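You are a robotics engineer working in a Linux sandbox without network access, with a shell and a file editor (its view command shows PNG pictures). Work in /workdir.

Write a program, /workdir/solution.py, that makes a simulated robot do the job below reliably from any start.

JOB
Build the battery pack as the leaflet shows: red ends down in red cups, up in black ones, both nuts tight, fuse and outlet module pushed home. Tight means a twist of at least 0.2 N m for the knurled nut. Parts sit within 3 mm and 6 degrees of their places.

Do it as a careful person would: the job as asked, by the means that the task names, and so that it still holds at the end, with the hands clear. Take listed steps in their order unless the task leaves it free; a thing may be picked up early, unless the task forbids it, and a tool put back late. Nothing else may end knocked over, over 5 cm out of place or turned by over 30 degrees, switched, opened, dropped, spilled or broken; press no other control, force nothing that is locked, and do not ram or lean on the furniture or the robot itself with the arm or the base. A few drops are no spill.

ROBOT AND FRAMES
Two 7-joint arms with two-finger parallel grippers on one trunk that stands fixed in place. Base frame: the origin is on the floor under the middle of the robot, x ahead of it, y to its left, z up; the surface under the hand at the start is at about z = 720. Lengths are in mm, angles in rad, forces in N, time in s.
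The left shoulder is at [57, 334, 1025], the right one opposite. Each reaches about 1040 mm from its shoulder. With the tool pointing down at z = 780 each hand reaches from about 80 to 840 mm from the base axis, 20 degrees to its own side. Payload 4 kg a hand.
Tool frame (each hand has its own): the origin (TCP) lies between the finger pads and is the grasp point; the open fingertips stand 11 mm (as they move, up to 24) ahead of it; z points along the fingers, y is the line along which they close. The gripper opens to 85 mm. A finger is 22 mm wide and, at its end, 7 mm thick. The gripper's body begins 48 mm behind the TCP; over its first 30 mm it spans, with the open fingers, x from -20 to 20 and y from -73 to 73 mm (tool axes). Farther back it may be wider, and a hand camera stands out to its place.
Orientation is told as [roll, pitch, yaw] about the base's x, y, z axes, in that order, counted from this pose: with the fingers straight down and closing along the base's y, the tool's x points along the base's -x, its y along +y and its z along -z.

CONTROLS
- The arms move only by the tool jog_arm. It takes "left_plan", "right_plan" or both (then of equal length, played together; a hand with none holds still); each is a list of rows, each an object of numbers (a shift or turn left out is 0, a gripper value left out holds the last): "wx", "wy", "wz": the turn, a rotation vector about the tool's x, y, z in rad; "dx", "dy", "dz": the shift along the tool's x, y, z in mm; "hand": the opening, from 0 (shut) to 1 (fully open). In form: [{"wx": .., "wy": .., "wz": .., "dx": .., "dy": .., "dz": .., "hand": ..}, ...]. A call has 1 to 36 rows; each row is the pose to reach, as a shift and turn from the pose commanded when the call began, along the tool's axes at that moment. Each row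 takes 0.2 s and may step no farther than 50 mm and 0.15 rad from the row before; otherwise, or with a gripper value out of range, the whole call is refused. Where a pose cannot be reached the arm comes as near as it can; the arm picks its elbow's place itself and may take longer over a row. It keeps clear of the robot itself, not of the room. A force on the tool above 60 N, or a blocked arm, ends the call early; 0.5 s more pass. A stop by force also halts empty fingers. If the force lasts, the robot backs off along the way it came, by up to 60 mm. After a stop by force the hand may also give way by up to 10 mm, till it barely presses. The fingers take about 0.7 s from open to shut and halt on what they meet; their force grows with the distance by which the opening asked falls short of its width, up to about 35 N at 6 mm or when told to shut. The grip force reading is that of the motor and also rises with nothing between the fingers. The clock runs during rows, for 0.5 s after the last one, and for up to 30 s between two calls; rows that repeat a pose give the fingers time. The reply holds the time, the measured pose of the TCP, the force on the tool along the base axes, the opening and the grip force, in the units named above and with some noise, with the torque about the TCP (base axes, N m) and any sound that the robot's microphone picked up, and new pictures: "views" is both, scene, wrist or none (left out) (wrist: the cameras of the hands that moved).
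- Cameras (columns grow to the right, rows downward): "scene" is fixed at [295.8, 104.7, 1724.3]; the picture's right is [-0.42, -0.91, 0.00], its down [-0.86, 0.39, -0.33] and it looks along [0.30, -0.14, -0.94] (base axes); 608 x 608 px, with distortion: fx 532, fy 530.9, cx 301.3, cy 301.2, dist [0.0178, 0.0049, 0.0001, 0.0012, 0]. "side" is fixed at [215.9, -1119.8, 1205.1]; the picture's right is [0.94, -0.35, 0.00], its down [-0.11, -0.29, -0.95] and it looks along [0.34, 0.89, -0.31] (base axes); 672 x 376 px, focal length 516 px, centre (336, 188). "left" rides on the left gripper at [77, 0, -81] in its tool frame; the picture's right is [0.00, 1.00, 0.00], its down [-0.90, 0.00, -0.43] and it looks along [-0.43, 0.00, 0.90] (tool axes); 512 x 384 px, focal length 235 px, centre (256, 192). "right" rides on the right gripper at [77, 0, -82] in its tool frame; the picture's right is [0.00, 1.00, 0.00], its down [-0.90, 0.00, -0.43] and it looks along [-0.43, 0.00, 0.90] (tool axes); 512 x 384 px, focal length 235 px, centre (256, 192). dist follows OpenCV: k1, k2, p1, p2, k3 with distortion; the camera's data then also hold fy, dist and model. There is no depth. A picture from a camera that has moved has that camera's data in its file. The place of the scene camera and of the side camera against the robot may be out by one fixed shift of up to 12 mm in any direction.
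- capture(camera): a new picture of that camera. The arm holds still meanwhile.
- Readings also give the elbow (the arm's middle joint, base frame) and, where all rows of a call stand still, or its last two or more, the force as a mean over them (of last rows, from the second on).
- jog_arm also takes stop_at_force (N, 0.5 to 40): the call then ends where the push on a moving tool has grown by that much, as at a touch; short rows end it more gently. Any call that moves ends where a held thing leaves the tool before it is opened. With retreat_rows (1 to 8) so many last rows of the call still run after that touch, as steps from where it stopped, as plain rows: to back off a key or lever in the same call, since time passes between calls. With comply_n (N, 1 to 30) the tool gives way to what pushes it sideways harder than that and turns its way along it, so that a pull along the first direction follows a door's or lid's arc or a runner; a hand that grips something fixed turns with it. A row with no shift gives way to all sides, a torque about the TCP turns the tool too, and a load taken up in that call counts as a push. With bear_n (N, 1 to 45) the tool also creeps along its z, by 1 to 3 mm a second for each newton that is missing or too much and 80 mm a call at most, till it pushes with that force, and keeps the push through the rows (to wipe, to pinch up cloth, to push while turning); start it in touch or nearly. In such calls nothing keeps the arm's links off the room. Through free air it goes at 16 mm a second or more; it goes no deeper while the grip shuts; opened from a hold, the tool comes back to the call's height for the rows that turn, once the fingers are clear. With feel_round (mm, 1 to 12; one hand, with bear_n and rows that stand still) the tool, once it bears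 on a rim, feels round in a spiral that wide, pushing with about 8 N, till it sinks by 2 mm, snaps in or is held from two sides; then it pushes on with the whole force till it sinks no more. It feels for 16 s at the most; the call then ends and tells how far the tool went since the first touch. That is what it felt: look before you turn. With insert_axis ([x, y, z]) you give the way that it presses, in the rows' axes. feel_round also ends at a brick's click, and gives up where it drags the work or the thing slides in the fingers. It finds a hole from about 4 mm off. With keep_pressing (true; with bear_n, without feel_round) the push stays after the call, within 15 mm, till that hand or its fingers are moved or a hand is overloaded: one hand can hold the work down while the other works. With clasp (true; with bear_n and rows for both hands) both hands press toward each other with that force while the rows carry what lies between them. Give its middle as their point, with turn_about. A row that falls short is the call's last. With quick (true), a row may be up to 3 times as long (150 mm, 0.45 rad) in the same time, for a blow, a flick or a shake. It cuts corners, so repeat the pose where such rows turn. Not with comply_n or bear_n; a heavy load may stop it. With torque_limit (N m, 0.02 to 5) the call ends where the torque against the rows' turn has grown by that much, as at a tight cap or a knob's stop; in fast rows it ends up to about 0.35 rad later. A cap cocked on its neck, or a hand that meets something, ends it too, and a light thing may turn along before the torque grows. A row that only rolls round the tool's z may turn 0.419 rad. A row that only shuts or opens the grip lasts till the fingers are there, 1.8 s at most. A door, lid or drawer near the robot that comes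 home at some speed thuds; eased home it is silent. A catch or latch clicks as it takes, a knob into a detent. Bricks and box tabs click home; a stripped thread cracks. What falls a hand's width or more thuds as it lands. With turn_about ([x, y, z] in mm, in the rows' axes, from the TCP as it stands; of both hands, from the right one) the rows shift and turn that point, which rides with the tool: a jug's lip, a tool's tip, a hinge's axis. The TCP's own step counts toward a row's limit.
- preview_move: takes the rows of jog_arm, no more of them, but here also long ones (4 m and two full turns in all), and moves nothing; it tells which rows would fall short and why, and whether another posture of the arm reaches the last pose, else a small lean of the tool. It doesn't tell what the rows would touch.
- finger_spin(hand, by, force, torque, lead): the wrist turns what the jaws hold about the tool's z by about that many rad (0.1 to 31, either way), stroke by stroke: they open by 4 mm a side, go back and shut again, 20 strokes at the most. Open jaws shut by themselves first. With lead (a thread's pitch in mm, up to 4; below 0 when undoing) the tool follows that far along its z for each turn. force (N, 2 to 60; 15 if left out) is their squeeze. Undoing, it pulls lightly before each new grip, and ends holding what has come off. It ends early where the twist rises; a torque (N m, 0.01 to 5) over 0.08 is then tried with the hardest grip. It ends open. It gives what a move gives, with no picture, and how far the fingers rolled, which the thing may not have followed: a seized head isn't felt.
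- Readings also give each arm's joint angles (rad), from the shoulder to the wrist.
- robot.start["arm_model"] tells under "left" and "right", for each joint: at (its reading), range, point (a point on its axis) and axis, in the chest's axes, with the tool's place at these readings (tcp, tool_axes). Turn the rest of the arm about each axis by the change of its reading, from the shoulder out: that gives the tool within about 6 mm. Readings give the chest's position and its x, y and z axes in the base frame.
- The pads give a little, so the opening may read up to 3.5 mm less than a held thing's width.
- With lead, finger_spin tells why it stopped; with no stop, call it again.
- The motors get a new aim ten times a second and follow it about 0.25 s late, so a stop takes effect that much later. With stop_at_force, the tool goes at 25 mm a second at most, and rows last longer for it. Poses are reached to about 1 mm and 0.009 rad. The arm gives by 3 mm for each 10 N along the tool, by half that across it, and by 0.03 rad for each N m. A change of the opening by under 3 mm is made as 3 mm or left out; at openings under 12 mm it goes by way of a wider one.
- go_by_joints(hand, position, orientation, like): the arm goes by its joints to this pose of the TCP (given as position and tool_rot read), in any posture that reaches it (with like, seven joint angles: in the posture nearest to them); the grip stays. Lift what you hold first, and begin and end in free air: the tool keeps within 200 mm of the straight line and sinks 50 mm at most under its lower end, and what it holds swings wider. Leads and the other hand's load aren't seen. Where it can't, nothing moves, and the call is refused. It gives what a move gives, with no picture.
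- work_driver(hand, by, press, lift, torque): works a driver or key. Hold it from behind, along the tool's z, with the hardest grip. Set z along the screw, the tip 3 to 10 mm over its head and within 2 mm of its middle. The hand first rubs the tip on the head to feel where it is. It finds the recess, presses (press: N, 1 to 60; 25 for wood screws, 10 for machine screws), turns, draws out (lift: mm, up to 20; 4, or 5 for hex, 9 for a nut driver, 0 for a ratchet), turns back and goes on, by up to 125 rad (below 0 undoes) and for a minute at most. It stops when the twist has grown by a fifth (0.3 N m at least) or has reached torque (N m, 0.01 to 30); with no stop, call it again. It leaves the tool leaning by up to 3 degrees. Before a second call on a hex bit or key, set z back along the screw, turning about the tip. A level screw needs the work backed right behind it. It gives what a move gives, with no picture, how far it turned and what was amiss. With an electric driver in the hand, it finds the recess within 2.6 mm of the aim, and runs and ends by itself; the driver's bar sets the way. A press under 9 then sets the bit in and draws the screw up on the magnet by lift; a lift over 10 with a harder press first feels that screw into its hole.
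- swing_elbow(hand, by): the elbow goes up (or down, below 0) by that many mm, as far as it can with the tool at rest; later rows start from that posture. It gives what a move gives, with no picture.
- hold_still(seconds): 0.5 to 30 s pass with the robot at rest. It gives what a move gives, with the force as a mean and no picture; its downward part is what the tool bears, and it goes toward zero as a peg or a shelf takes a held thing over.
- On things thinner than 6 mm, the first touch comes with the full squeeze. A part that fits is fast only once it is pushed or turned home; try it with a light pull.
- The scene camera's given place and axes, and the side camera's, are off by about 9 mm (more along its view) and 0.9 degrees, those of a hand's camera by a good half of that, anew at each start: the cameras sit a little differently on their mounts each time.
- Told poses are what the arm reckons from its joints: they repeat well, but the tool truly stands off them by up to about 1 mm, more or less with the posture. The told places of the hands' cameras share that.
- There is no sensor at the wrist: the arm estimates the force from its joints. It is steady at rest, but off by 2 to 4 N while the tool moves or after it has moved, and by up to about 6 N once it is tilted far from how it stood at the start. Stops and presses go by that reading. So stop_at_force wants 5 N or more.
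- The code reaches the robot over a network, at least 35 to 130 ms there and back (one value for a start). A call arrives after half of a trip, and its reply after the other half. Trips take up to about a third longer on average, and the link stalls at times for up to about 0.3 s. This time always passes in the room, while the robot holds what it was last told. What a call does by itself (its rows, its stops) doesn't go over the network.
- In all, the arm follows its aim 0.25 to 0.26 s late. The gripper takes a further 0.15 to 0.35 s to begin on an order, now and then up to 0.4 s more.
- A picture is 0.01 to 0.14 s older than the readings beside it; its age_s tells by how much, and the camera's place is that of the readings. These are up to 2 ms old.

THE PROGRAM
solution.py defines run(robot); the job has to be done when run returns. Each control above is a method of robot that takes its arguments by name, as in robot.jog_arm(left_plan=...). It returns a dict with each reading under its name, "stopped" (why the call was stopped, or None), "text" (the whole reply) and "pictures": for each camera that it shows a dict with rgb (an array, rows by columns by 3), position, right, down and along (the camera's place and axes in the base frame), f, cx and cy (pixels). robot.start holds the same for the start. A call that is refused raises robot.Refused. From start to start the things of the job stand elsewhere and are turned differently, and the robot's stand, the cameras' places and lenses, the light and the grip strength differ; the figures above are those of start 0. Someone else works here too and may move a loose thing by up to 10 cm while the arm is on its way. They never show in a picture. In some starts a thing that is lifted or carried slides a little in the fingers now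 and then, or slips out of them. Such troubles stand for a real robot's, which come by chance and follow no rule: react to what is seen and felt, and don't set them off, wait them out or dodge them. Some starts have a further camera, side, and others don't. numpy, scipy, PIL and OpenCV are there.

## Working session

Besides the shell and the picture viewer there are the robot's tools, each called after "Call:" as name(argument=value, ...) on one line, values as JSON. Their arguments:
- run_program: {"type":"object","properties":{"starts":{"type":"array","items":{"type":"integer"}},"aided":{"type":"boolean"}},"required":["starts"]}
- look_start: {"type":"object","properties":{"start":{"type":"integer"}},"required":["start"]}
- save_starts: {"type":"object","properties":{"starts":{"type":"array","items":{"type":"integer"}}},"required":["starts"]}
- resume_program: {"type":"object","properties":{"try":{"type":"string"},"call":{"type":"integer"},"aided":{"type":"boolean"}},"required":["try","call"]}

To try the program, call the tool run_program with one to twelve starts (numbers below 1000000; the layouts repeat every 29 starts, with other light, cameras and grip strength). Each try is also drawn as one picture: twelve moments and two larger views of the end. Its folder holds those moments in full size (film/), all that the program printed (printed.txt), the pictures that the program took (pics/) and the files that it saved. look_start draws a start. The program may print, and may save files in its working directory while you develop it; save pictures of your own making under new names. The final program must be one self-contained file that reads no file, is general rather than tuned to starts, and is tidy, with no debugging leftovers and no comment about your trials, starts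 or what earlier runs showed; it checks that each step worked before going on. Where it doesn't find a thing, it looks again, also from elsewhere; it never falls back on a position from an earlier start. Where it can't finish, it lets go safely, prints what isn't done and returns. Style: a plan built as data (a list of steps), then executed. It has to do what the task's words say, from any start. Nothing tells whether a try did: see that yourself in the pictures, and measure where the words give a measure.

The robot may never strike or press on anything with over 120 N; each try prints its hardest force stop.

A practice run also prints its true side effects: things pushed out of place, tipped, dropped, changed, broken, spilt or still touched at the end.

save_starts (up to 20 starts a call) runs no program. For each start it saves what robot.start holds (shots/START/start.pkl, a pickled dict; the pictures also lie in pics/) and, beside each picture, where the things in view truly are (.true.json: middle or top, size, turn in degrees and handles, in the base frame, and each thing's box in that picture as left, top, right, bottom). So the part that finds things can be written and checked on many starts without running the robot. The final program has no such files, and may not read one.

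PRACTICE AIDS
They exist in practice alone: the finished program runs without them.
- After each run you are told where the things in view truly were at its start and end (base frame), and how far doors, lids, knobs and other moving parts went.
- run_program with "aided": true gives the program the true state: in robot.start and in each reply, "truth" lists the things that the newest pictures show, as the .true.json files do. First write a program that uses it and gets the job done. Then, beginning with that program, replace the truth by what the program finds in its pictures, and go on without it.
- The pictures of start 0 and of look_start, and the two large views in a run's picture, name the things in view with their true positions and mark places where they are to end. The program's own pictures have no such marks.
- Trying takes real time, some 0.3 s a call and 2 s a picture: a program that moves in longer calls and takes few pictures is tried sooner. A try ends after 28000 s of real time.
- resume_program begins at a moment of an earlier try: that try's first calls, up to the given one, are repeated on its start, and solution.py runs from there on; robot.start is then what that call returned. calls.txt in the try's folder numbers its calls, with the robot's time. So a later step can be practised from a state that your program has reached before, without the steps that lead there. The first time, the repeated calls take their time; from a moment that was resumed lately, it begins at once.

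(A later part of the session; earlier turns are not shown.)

View /workdir/v/m0.png

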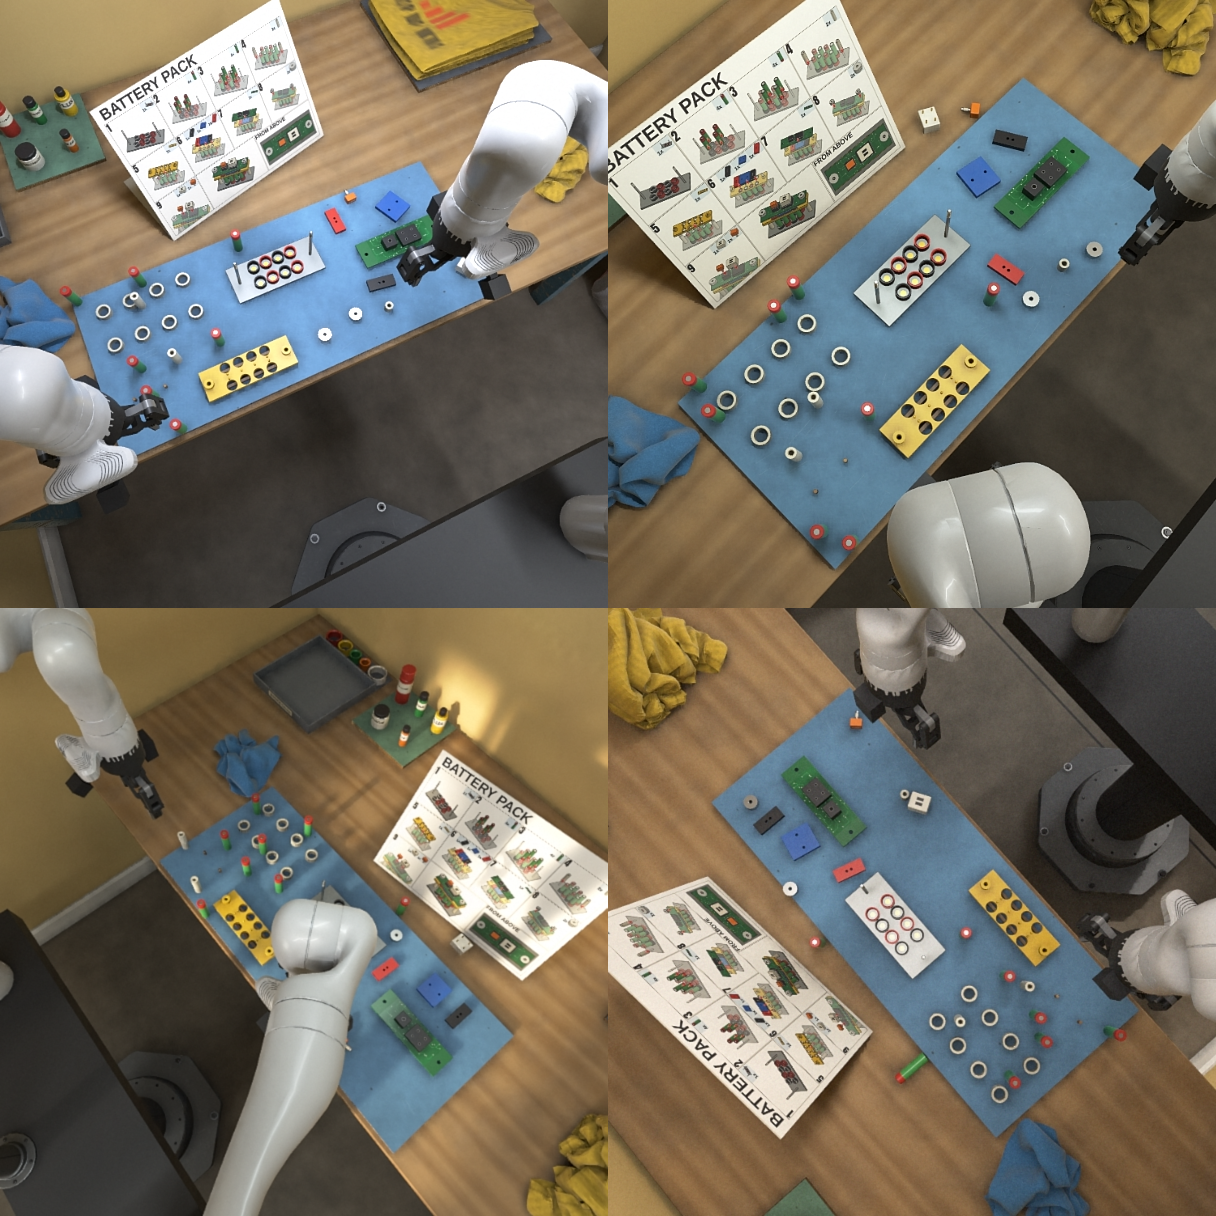

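View /workdir/v/m1.png

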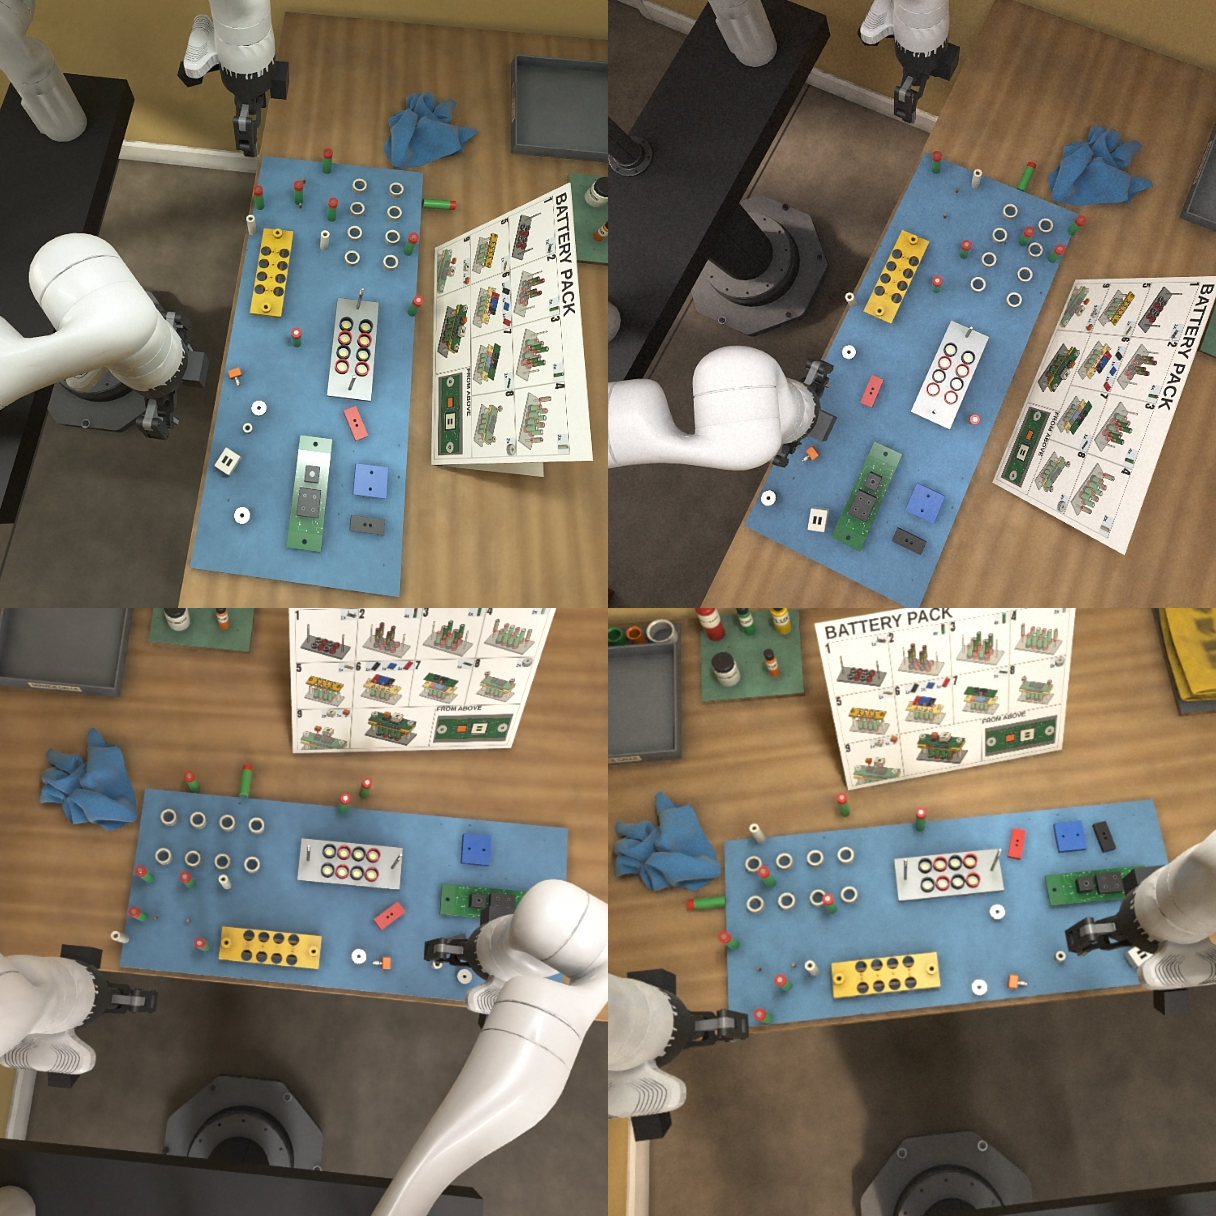

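Call:
save_starts(starts=[20,21,22,23,24,25,26,27,28,29,30,31,32,33,34,35,36,37,38,39])

```text
shots/20: start.pkl, pics/000_scene.true.json, pics/000_right.true.json, pics/000_left.true.json, pics/000_side.true.json
shots/21: start.pkl, pics/000_scene.true.json, pics/000_right.true.json, pics/000_left.true.json, pics/000_side.true.json
shots/22: start.pkl, pics/000_scene.true.json, pics/000_right.true.json, pics/000_left.true.json, pics/000_side.true.json
shots/23: start.pkl, pics/000_scene.true.json, pics/000_right.true.json, pics/000_left.true.json, pics/000_side.true.json
shots/24: start.pkl, pics/000_scene.true.json, pics/000_right.true.json, pics/000_left.true.json, pics/000_side.true.json
shots/25: start.pkl, pics/000_scene.true.json, pics/000_right.true.json, pics/000_left.true.json, pics/000_side.true.json
shots/26: start.pkl, pics/000_scene.true.json, pics/000_right.true.json, pics/000_left.true.json, pics/000_side.true.json
shots/27: start.pkl, pics/000_scene.true.json, pics/000_right.true.json, pics/000_left.true.json, pics/000_side.true.json
shots/28: start.pkl, pics/000_scene.true.json, pics/000_right.true.json, pics/000_left.true.json, pics/000_side.true.json
shots/29: start.pkl, pics/000_scene.true.json, pics/000_right.true.json, pics/000_left.true.json, pics/000_side.true.json
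shots/30: start.pkl, pics/000_scene.true.json, pics/000_right.true.json, pics/000_left.true.json, pics/000_side.true.json
shots/31: start.pkl, pics/000_scene.true.json, pics/000_right.true.json, pics/000_left.true.json, pics/000_side.true.json
shots/32: start.pkl, pics/000_scene.true.json, pics/000_right.true.json, pics/000_left.true.json, pics/000_side.true.json
shots/33: start.pkl, pics/000_scene.true.json, pics/000_right.true.json, pics/000_left.true.json, pics/000_side.true.json
shots/34: start.pkl, pics/000_scene.true.json, pics/000_right.true.json, pics/000_left.true.json, pics/000_side.true.json
shots/35: start.pkl, pics/000_scene.true.json, pics/000_right.true.json, pics/000_left.true.json, pics/000_side.true.json
shots/36: start.pkl, pics/000_scene.true.json, pics/000_right.true.json, pics/000_left.true.json, pics/000_side.true.json
shots/37: start.pkl, pics/000_scene.true.json, pics/000_right.true.json, pics/000_left.true.json, pics/000_side.true.json
shots/38: start.pkl, pics/000_scene.true.json, pics/000_right.true.json, pics/000_left.true.json, pics/000_side.true.json
shots/39: start.pkl, pics/000_scene.true.json, pics/000_right.true.json, pics/000_left.true.json, pics/000_side.true.json
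```

```bash
cd /workdir; cat > v/ortho.py <<'E'
import pickle, numpy as np, cv2, sys
def proj(p,P):
    d=P-p['position']; x=d@p['right']; y=d@p['down']; z=d@p['along']
    x=x/z;y=y/z
    if 'dist' in p:
        k1,k2,p1,p2,k3=p['dist']; r2=x*x+y*y; rad=1+k1*r2+k2*r2*r2+k3*r2**3
        x,y=x*rad+2*p1*x*y+p2*(r2+2*x*x), y*rad+p1*(r2+2*y*y)+2*p2*x*y
    return np.stack([p['cx']+p['f']*x,p['cy']+p.get('fy',p['f'])*y],-1)
def ortho(p,x0,x1,y0,y1,z,res):
    xs=np.arange(x1,x0,-res); ys=np.arange(y1,y0,-res)
    X,Y=np.meshgrid(xs,ys,indexing='ij')
    uv=proj(p,np.stack([X,Y,np.full_like(X,z,dtype=float)],-1)).astype(np.float32)
    return cv2.remap(p['rgb'],uv[...,0]-.5,uv[...,1]-.5,cv2.INTER_CUBIC)
if __name__=='__main__':
    for g,rng in enumerate([range(0,10),range(10,20),range(20,30)]):
        ims=[]
        for s in rng:
            st=pickle.load(open(f'shots/{s}/start.pkl','rb'))
            im=ortho(st['pictures']['scene'],450,950,-620,480,732,1.4)
            cv2.putText(im,str(s)+(' side' if 'side' in st['pictures'] else ''),(5,20),0,0.7,(255,255,0),2)
            ims.append(im)
        W=np.vstack([np.hstack(ims[i:i+2]) for i in range(0,10,2)])
        cv2.imwrite(f'v/o{g}.png',W[...,::-1])
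E
sleep 1; ls shots | wc -l
```

```text
40
```

```bash
cd /workdir; python3 v/ortho.py
```

```text
(no output)
```

View /workdir/v/o1.png

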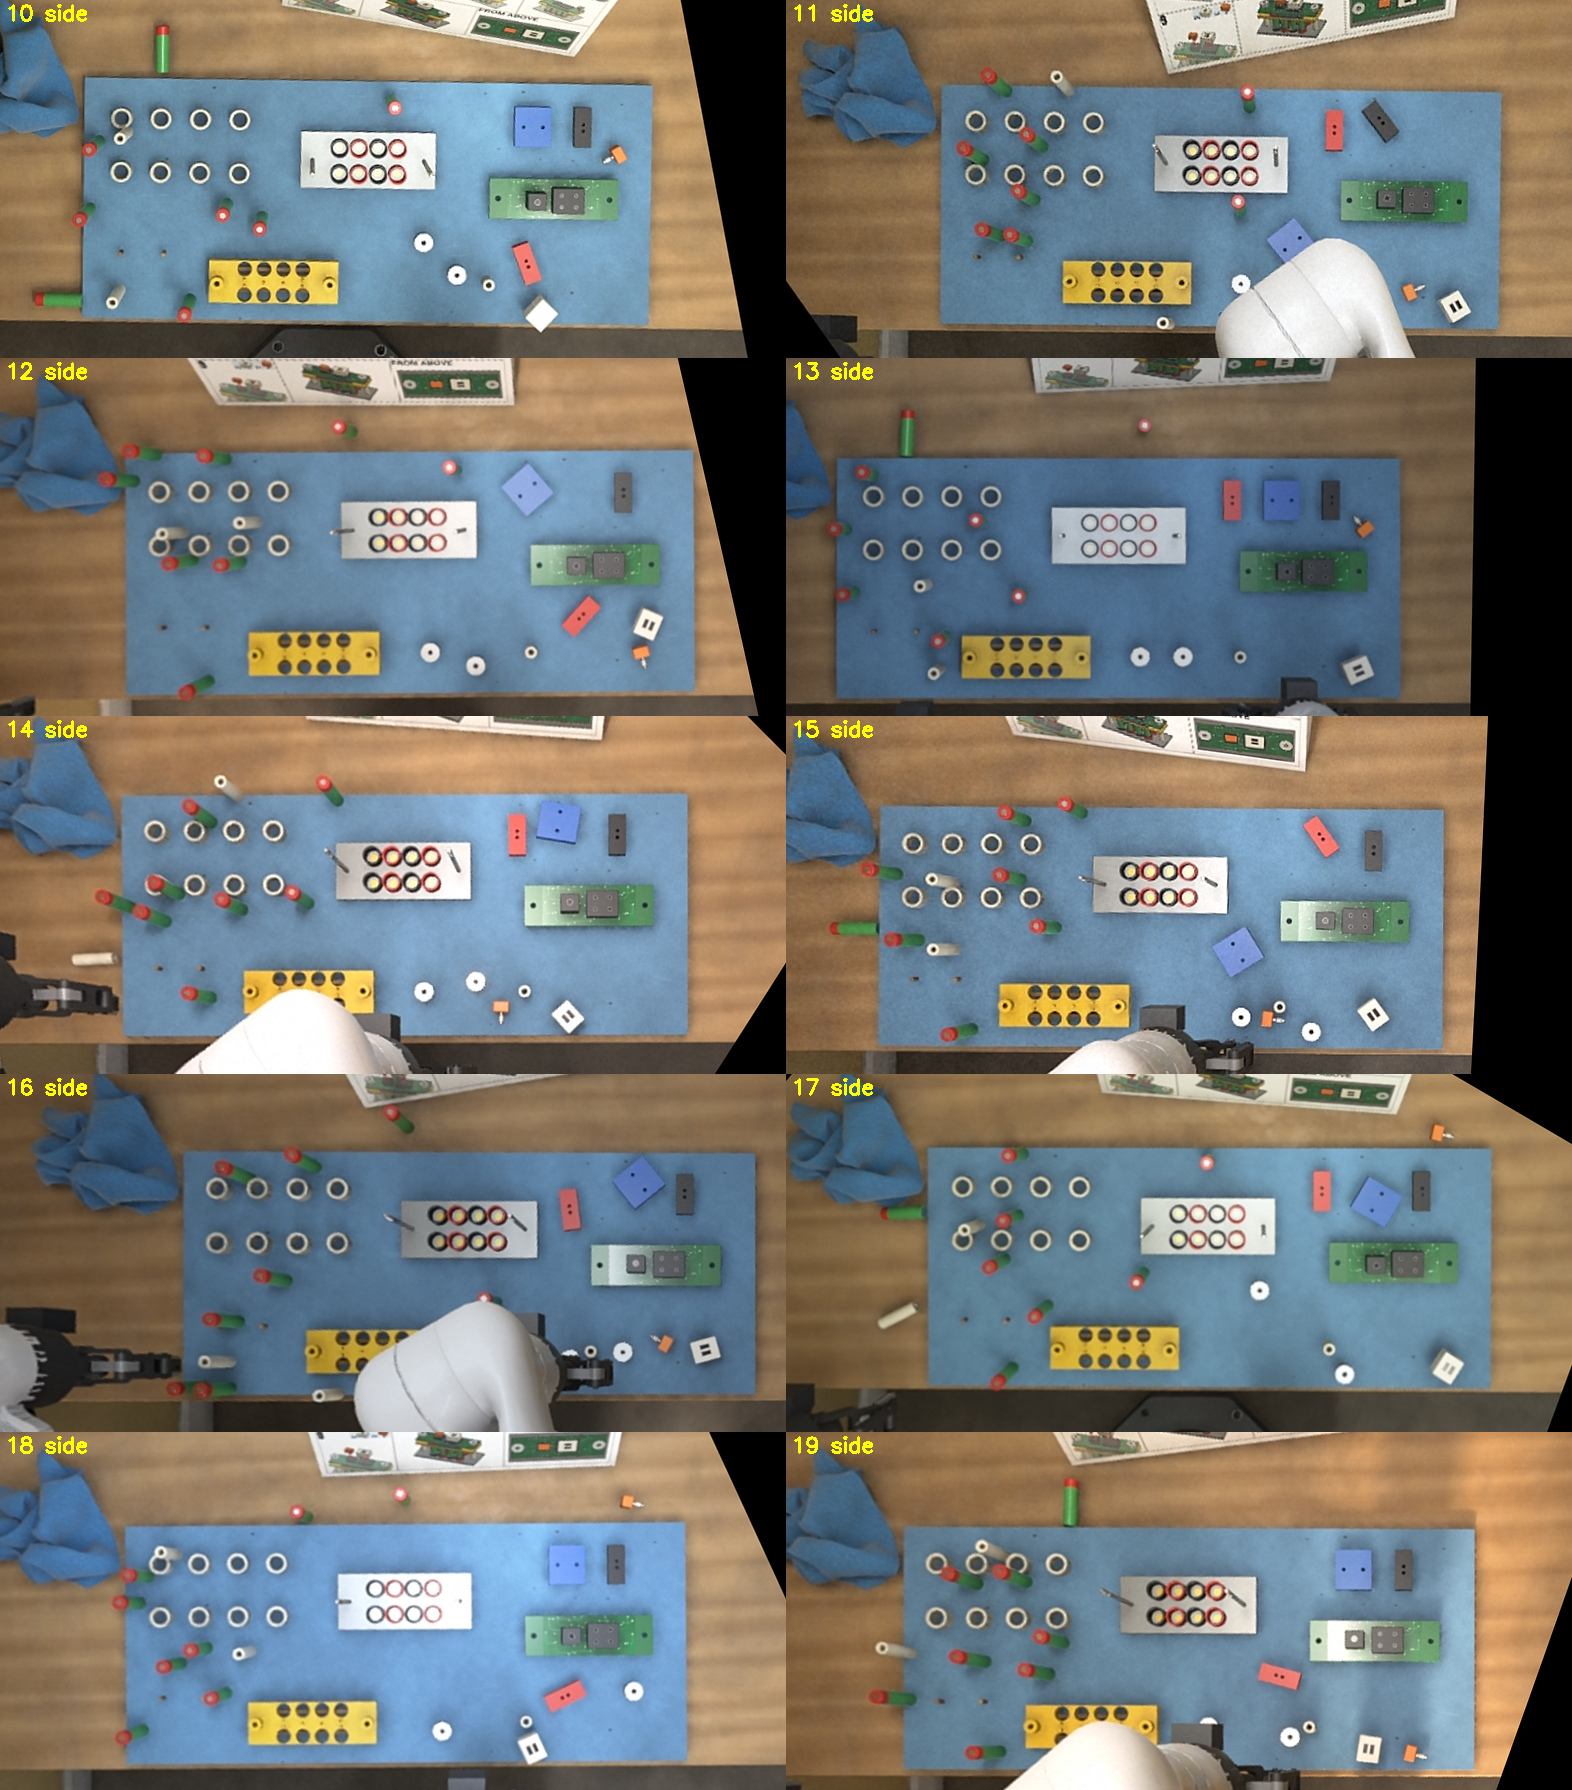

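View /workdir/v/o2.png

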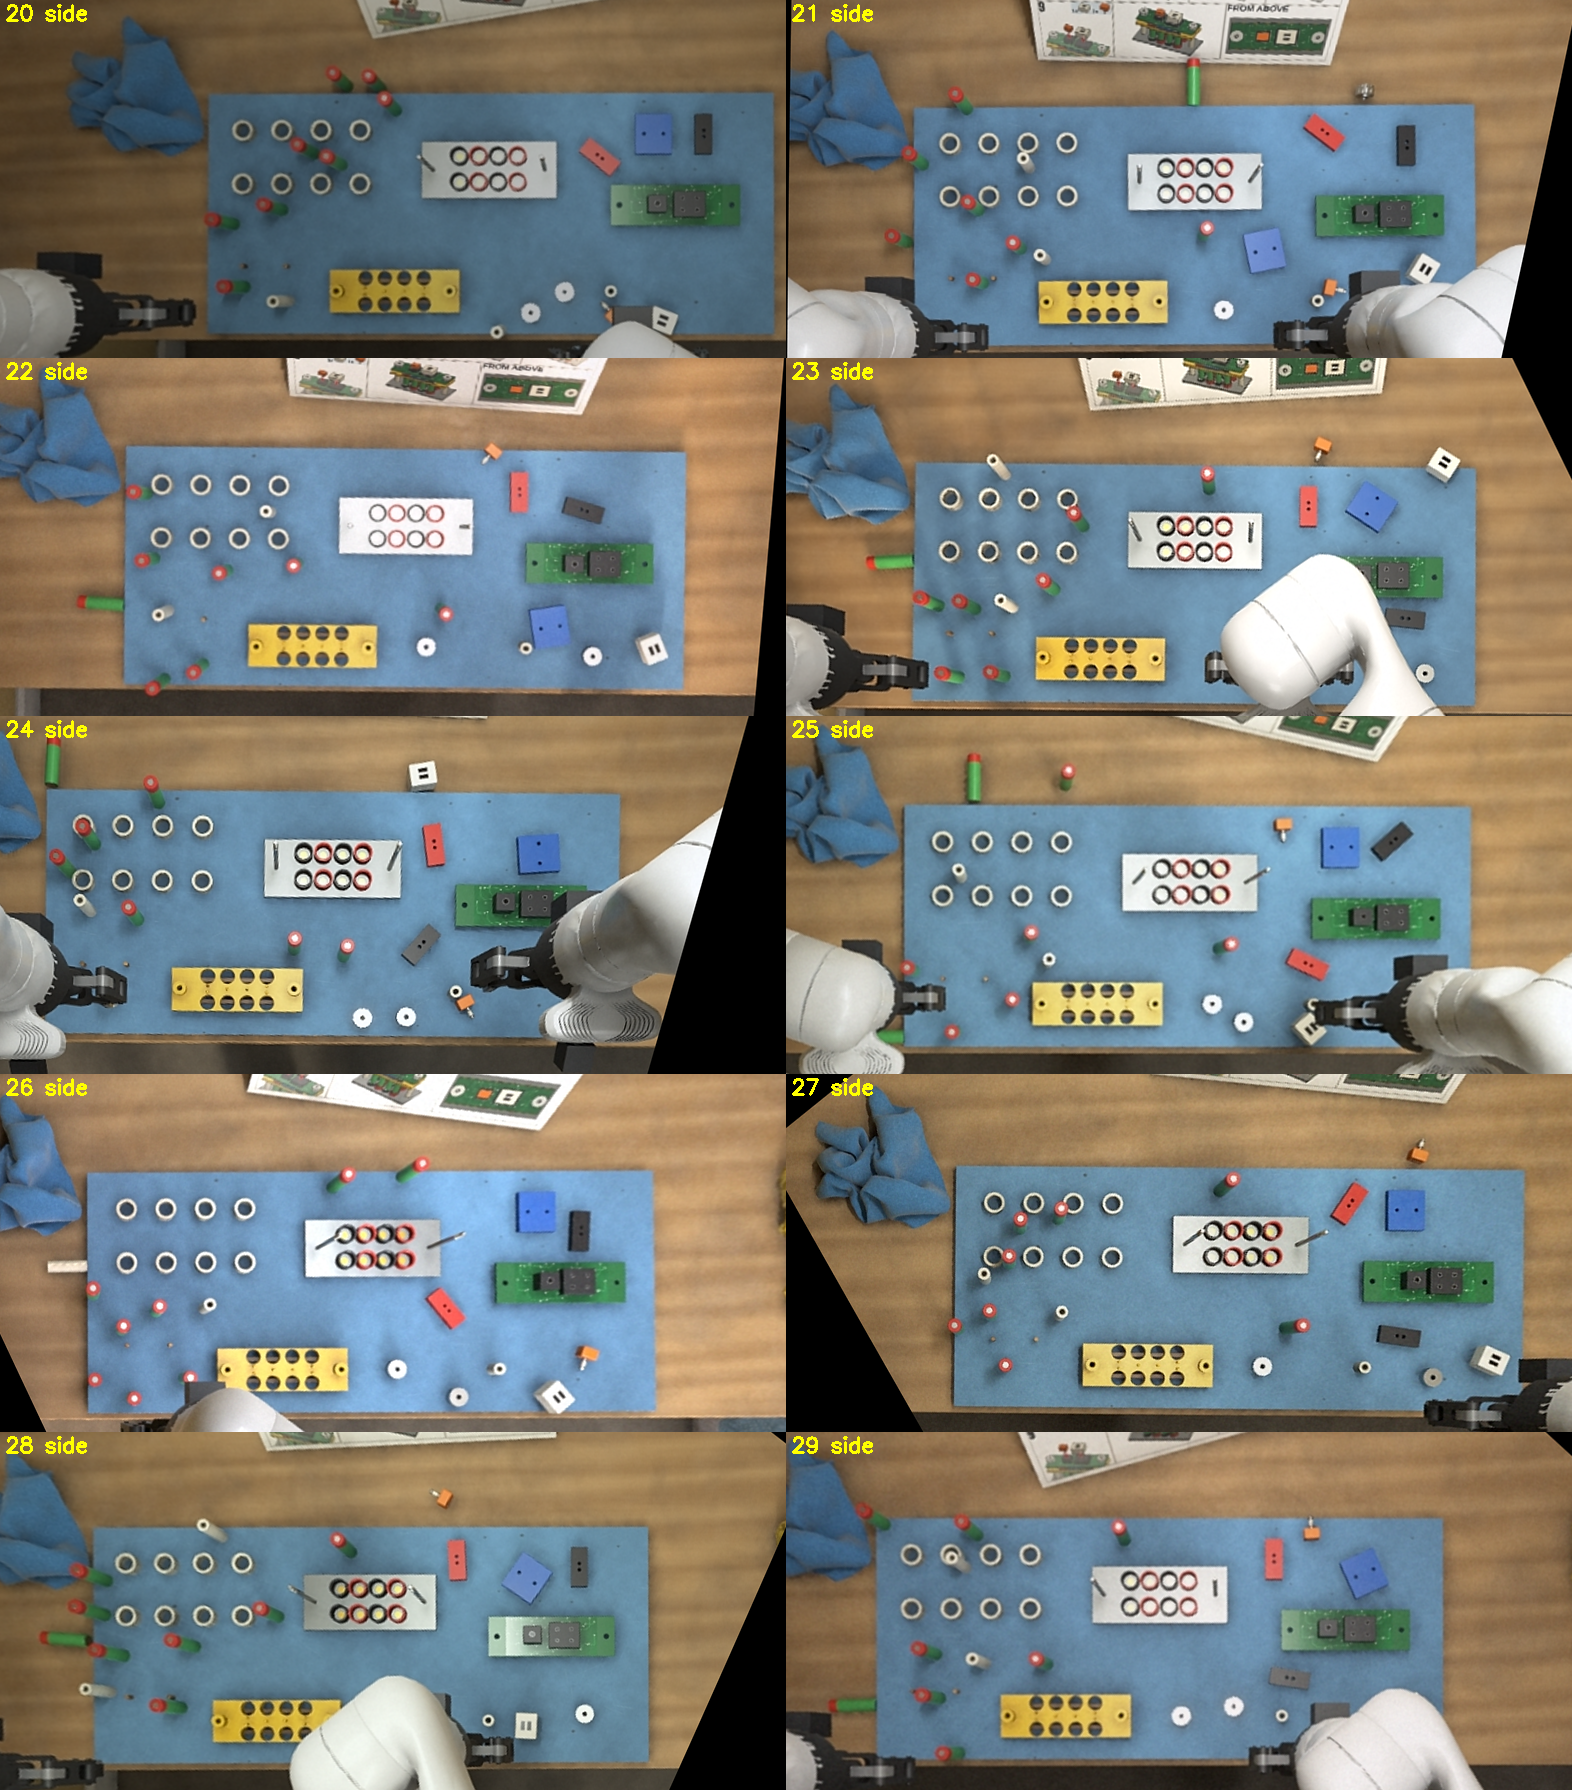

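```bash
cd /workdir; mkdir -p dev; cat > dev/base.py <<'E'
import numpy as np, pickle, time
from scipy.spatial.transform import Rotation as Rot
R0=np.diag([-1.,1.,-1.])
def Rz(a): return Rot.from_euler('z',a,degrees=True).as_matrix()
def Ry(a): return Rot.from_euler('y',a,degrees=True).as_matrix()
def Rx(a): return Rot.from_euler('x',a,degrees=True).as_matrix()
class B:
    def __init__(s,robot):
        s.r=robot; s.last=robot.start; s.log=[]
    def pose(s,h):
        return np.array(s.last[h+'_position'],float), Rot.from_euler('xyz',s.last[h+'_tool_rot']).as_matrix()@R0
    def call(s,name,**k):
        t=time.time()
        r=getattr(s.r,name)(**k)
        if 'left_position' in r: s.last=r
        if r.get('stopped'): print('STOP',name,r['stopped'])
        return r
    def rows(s,h,p,R,step=40,rstep=0.14,hand=None,n=None):
        p0,Ra=s.pose(h); d=Ra.T@(np.array(p,float)-p0); w=Rot.from_matrix(Ra.T@R).as_rotvec()
        n=n or max(1,int(np.ceil(max(np.linalg.norm(d)/step,np.linalg.norm(w)/rstep))))
        out=[]
        for i in range(1,n+1):
            f=i/n; row=dict(zip(('dx','dy','dz','wx','wy','wz'),map(float,np.r_[d*f,w*f])))
            if hand is not None: row['hand']=hand/85
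            out.append(row)
        return out
    def go(s,h,p,R=None,step=40,hand=None,**k):
        if R is None: R=s.pose(h)[1]
        r=s.call('jog_arm',**{h+'_plan':s.rows(h,p,R,step,hand=hand)},**k)
        q,Q=s.pose(h)
        print(h,'go',np.round(p,1),'err',np.round(q-p,1),np.round(np.degrees(Rot.from_matrix(Q@R.T).as_rotvec()),2),'F',r[h+'_force'],'open',r[h+'_opening'],'t',r['clock'])
        return r
    def grip(s,h,mm):
        r=s.call('jog_arm',**{h+'_plan':[{'hand':mm/85}]})
        print(h,'grip',mm,r[h+'_opening'],r[h+'_finger_force'])
        return r
    def shot(s,cam,tag=''):
        r=s.call('capture',camera=cam); p=dict(r['pictures'][cam]); p['tag']=tag; p['cam']=cam
        p['read']={k:v for k,v in s.last.items() if k not in('pictures','arm_model')}
        s.log.append(p); return p
    def save(s,name='log.pkl'):
        pickle.dump(s.log,open(name,'wb'))
E
cat > dev/e1.py <<'E'
def run(robot):
    b=B(robot); t=time.time()
    def look(h,target,dist,yaw=0,tilt=0,tag=''):
        R=Rz(yaw)@Ry(tilt)@R0
        c=np.array(target)-dist*(R@np.array([-0.43,0,0.9]))
        p=c-R@np.array([77,0,-81.])
        b.go(h,p,R); b.shot(h,tag)
    r=robot.capture(camera='left'); print(r['text']); print(r.keys())
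    look('right',[720,-30,740],230,0,25,'base')
    b.go('right',[700,-30,900],R0)
    look('right',[720,-30,740],230,0,0,'base')
    b.go('right',[700,-300,900],R0)
    look('right',[670,-300,760],150,0,25,'board')
    look('right',[800,-250,740],130,0,25,'fuse')
    look('right',[800,-250,740],150,0,0,'fuse')
    b.go('right',[560,-400,900],R0)
    look('right',[555,-400,750],140,0,25,'outlet')
    look('right',[555,-400,750],150,0,-10,'outlet')
    look('right',[560,-150,750],150,0,25,'nuts')
    b.go('right',[560,-150,950],R0)
    b.go('right',[700,-150,950],R0)
    look('right',[980,-80,860],220,0,-35,'leaf')
    look('right',[980,30,860],220,0,-35,'leaf')
    b.go('right',[600,-300,1000],R0)
    look('left',[550,90,750],180,0,25,'holder')
    look('left',[550,90,750],190,0,0,'holder')
    b.save(); print(time.time()-t)
E
cat dev/base.py dev/e1.py > solution.py
```

```text
(no output)
```

Call:
run_program(starts=[0])

```text
start 0: the program ran to its end; ended at 36 s after 31 calls; force stops 0; side effects: none; picture: runs/003_start0/film.png
truly, at the start (base frame, mm): lithium cell middle [638.0, 276.0, 764.0], turned 136.0 degrees; lithium cell middle [821.0, 348.0, 764.0], turned -117.0 degrees; lithium cell middle [576.0, 271.0, 764.0], turned -151.0 degrees; lithium cell middle [624.0, 120.0, 764.0], turned -120.0 degrees; lithium cell middle [499.0, 244.0, 764.0], turned 104.0 degrees; lithium cell middle [566.0, 393.0, 729.0], turned -179.0 degrees; lithium cell middle [806.0, 218.0, 764.0], turned -4.0 degrees; lithium cell middle [799.0, 10.0, 764.0], turned 70.0 degrees; spacer sleeve middle [625.0, 207.0, 760.0], turned -143.0 degrees; spacer sleeve middle [760.0, 234.0, 760.0], turned -135.0 degrees; cell holder middle [550.0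, 90.0, 750.0], turned -90.0 degrees; red link middle [770.0, -200.0, 737.0], turned -90.0 degrees; blue link middle [750.0, -327.0, 737.0], turned 114.0 degrees; black link middle [603.0, -222.0, 737.0], turned 171.0 degrees; protection board middle [670.0, -300.0, 752.0], turned -90.0 degrees; knurled nut middle [550.0, -70.0, 739.0], turned -90.0 degrees
truly, at the end (base frame, mm): lithium cell middle [638.0, 276.0, 764.0], turned 136.0 degrees; lithium cell middle [821.0, 348.0, 764.0], turned -117.0 degrees; lithium cell middle [576.0, 271.0, 764.0], turned -151.0 degrees; lithium cell middle [624.0, 120.0, 764.0], turned -120.0 degrees; lithium cell middle [499.0, 244.0, 764.0], turned 104.0 degrees; lithium cell middle [566.0, 393.0, 729.0], turned -179.0 degrees; lithium cell middle [806.0, 218.0, 764.0], turned -4.0 degrees; lithium cell middle [799.0, 10.0, 764.0], turned 70.0 degrees; spacer sleeve middle [625.0, 207.0, 760.0], turned -143.0 degrees; spacer sleeve middle [760.0, 234.0, 760.0], turned -135.0 degrees; cell holder middle [550.0, 90.0, 750.0], turned -90.0 degrees; red link middle [770.0, -200.0, 737.0], turned -90.0 degrees; blue link middle [750.0, -327.0, 737.0], turned 114.0 degrees; black link middle [603.0, -222.0, 737.0], turned 171.0 degrees; protection board middle [670.0, -300.0, 752.0], turned -90.0 degrees; knurled nut middle [550.0, -70.0, 739.0], turned -90.0 degrees
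taken
dict_keys(['stopped', 'text', 'taken', 'pictures'])
right go [753.4 -30.  863.5] err [-104.7  -75.9   69.5] [  0.   -10.27   0.  ] F [-0.8, 0.0, 0.6] open 85.3 t 2.5
right go [700 -30 900] err [0.  0.2 0.2] [-0.11  0.   -0.11] F [-0.3, 0.0, -0.8] open 85.3 t 4.1
right go [698.1 -30.  866. ] err [-0.5  0.4 -0.2] [ 0.    0.   -0.11] F [0.7, 0.6, 1.8] open 85.3 t 5.2
right go [ 700 -300  900] err [ 2.1  0.8 -2. ] [0.11 0.   0.52] F [-0.5, 0.0, 0.8] open 85.3 t 7.9
right go [ 704.2 -300.   803.7] err [-1.9 -1.1 37.9] [-0.   -9.82 -0.06] F [0.1, 1.4, 0.4] open 85.3 t 10.2
right go [ 834.3 -250.   763.7] err [-131.8  -51.2   78.2] [-0.   -9.82 -0.06] F [0.4, 1.0, 0.4] open 85.3 t 10.9
right go [ 812.5 -250.   794. ] err [-93.3 -42.7  39.3] [ 0.29 12.43 -0.03] F [-1.3, 0.2, 0.4] open 85.3 t 12.9
right go [ 560 -400  900] err [ 0.8  0.3 -0.1] [ 0.11 -0.11  0.29] F [-0.9, 1.6, -1.0] open 85.3 t 16.2
right go [ 589.2 -400.   783.7] err [-0.4 -0.5 -0.5] [ 0.    0.1  -0.11] F [-1.3, 0.4, -0.8] open 85.3 t 18.2
right go [ 557.9 -400.   805.4] err [-0.2  0.3  0.8] [-0.23 -0.03 -0.27] F [0.8, 1.6, 0.7] open 85.3 t 20.0
right go [ 594.2 -150.   793.7] err [-0.5  0.3  0.3] [ 0.36 -0.02  0.12] F [-0.6, -0.5, -0.7] open 85.3 t 22.4
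right go [ 560 -150  950] err [-0.5 -0.6  0.9] [-0.29  0.    0.  ] F [-0.8, 0.6, 0.2] open 85.3 t 23.9
right go [ 700 -150  950] err [ 0.4  0.  -0.7] [0.29 0.23 0.11] F [0.3, 0.4, 0.9] open 85.3 t 25.3
right go [898.5 -80.  945.7] err [-0.1  0.4  0.7] [-0.19 -0.01 -0.02] F [-0.3, 1.9, -0.2] open 85.3 t 27.4
right go [898.5  30.  945.7] err [ -1.3 -81.7   0.2] [-0.23 -0.52 -0.05] F [0.4, 1.7, 0.5] open 85.3 t 28.4
right go [ 600 -300 1000] err [ 0.5  0.5 -1.3] [ 0.11 -0.23  0.17] F [-0.1, -0.5, 1.3] open 85.3 t 32.2
left go [583.9  90.  823.6] err [ 0.3  0.8 -0.4] [0.26 0.21 0.05] F [-1.7, -1.5, 2.3] open 85.3 t 34.4
left go [545.3  90.  840. ] err [-0.8  0.1  0.4] [-0.11 -0.11 -0.  ] F [0.1, 0.9, 1.2] open 85.3 t 35.8
54.72214698791504
```

```bash
cd /workdir; ls runs/003_start0 runs/003_start0/*/; head -12 runs/003_start0/calls.txt | cut -c1-300; cat > dev/sheet.py <<'E'
import sys,pickle,numpy as np,cv2
def sheet(ims,cols,path,scale=1,labels=None):
    h=max(i.shape[0] for i in ims); w=max(i.shape[1] for i in ims)
    rows=-(-len(ims)//cols); W=np.zeros((int(rows*h*scale)+1,int(cols*w*scale)+1,3),np.uint8)
    for k,im in enumerate(ims):
        im=cv2.resize(im,None,fx=scale,fy=scale,interpolation=cv2.INTER_CUBIC) if scale!=1 else im.copy()
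        if labels: cv2.putText(im,str(labels[k]),(3,16),0,0.55,(255,255,0),2)
        y=int(k//cols*h*scale);x=int(k%cols*w*scale); W[y:y+im.shape[0],x:x+im.shape[1]]=im[:W.shape[0]-y,:W.shape[1]-x]
    cv2.imwrite(path,W[...,::-1])
if __name__=='__main__':
    L=pickle.load(open(sys.argv[1],'rb')); idx=eval(sys.argv[2]); cols=int(sys.argv[3]); sc=float(sys.argv[4])
    crop=eval(sys.argv[5]) if len(sys.argv)>5 else None
    ims=[L[i]['rgb'] for i in idx]
    if crop: ims=[i[crop[1]:crop[3],crop[0]:crop[2]] for i in ims]
    sheet(ims,cols,'/workdir/v/s.png',sc,[f"{i} {L[i].get('tag','')}" for i in idx])
E
python3 dev/sheet.py runs/003_start0/log.pkl "range(12)" 3 1
```

```text
runs/003_start0:
calls.txt
film
film.png
log.pkl
pics
printed.txt
solution.py

runs/003_start0/film/:
00_0s.png
01_5s.png
02_5s.png
03_10s.png
04_16s.png
05_16s.png
06_22s.png
07_22s.png
08_27s.png
09_34s.png
10_34s.png
11_36s.png

runs/003_start0/pics/:
000_left.json
000_left.png
000_right.json
000_right.png
000_scene.json
000_scene.png
000_side.json
000_side.png
001_left.json
001_left.png
003_right.json
003_right.png
007_right.json
007_right.png
011_right.json
011_right.png
013_right.json
013_right.png
015_right.json
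015_right.png
019_right.json
019_right.png
021_right.json
021_right.png
024_right.json
024_right.png
029_right.json
029_right.png
031_right.json
031_right.png
035_left.json
035_left.png
037_left.json
037_left.png
1 0.1 s capture
2 2.5 s jog_arm
3 2.6 s capture
4 4.1 s jog_arm
5 5.2 s jog_arm
6 5.2 s capture
7 7.9 s jog_arm
8 10.2 s jog_arm
9 10.2 s capture
10 10.9 s jog_arm
11 11.0 s capture
12 12.9 s jog_arm
```

View /workdir/v/s.png

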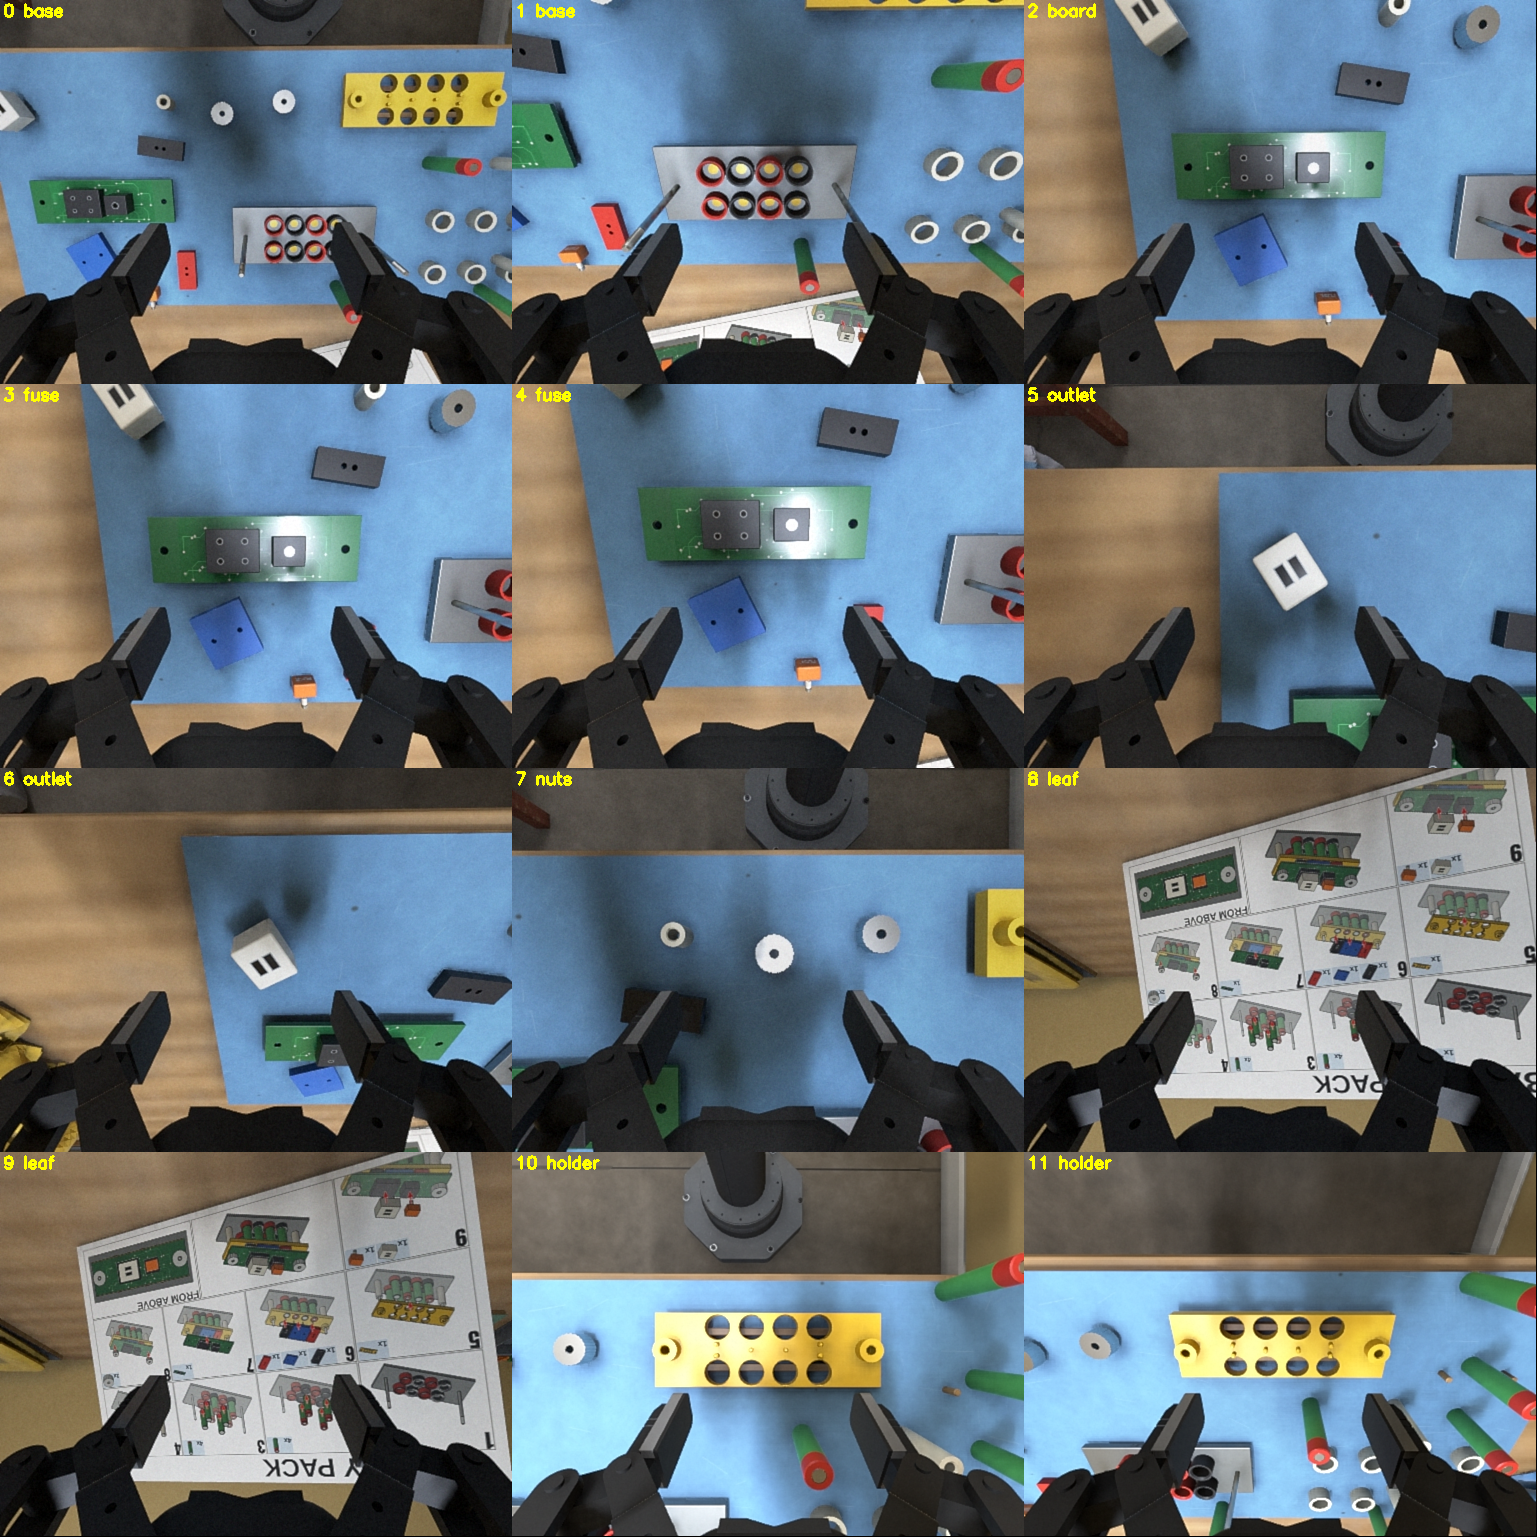

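```bash
cd /workdir; python3 - <<'E'
import pickle,cv2,numpy as np,sys
sys.path.insert(0,'dev')
from sheet import sheet
L=pickle.load(open('runs/003_start0/log.pkl','rb'))
a=L[8]['rgb'][::-1,::-1][130:384,0:420]
cv2.imwrite('v/a.png',cv2.resize(a,None,fx=3.6,fy=3.6,interpolation=cv2.INTER_LANCZOS4)[...,::-1])
def c(i,x,y,w,h,s): return cv2.resize(L[i]['rgb'][y:y+h,x:x+w],None,fx=s,fy=s,interpolation=cv2.INTER_LANCZOS4)
sheet([c(10,135,150,250,100,3),c(11,135,150,250,100,3),c(1,125,135,250,100,3),c(4,120,90,250,100,3),c(4,220,255,125,50,6),c(3,80,0,125,60,5)],2,'v/b.png')
E
```

```text
(no output)
```

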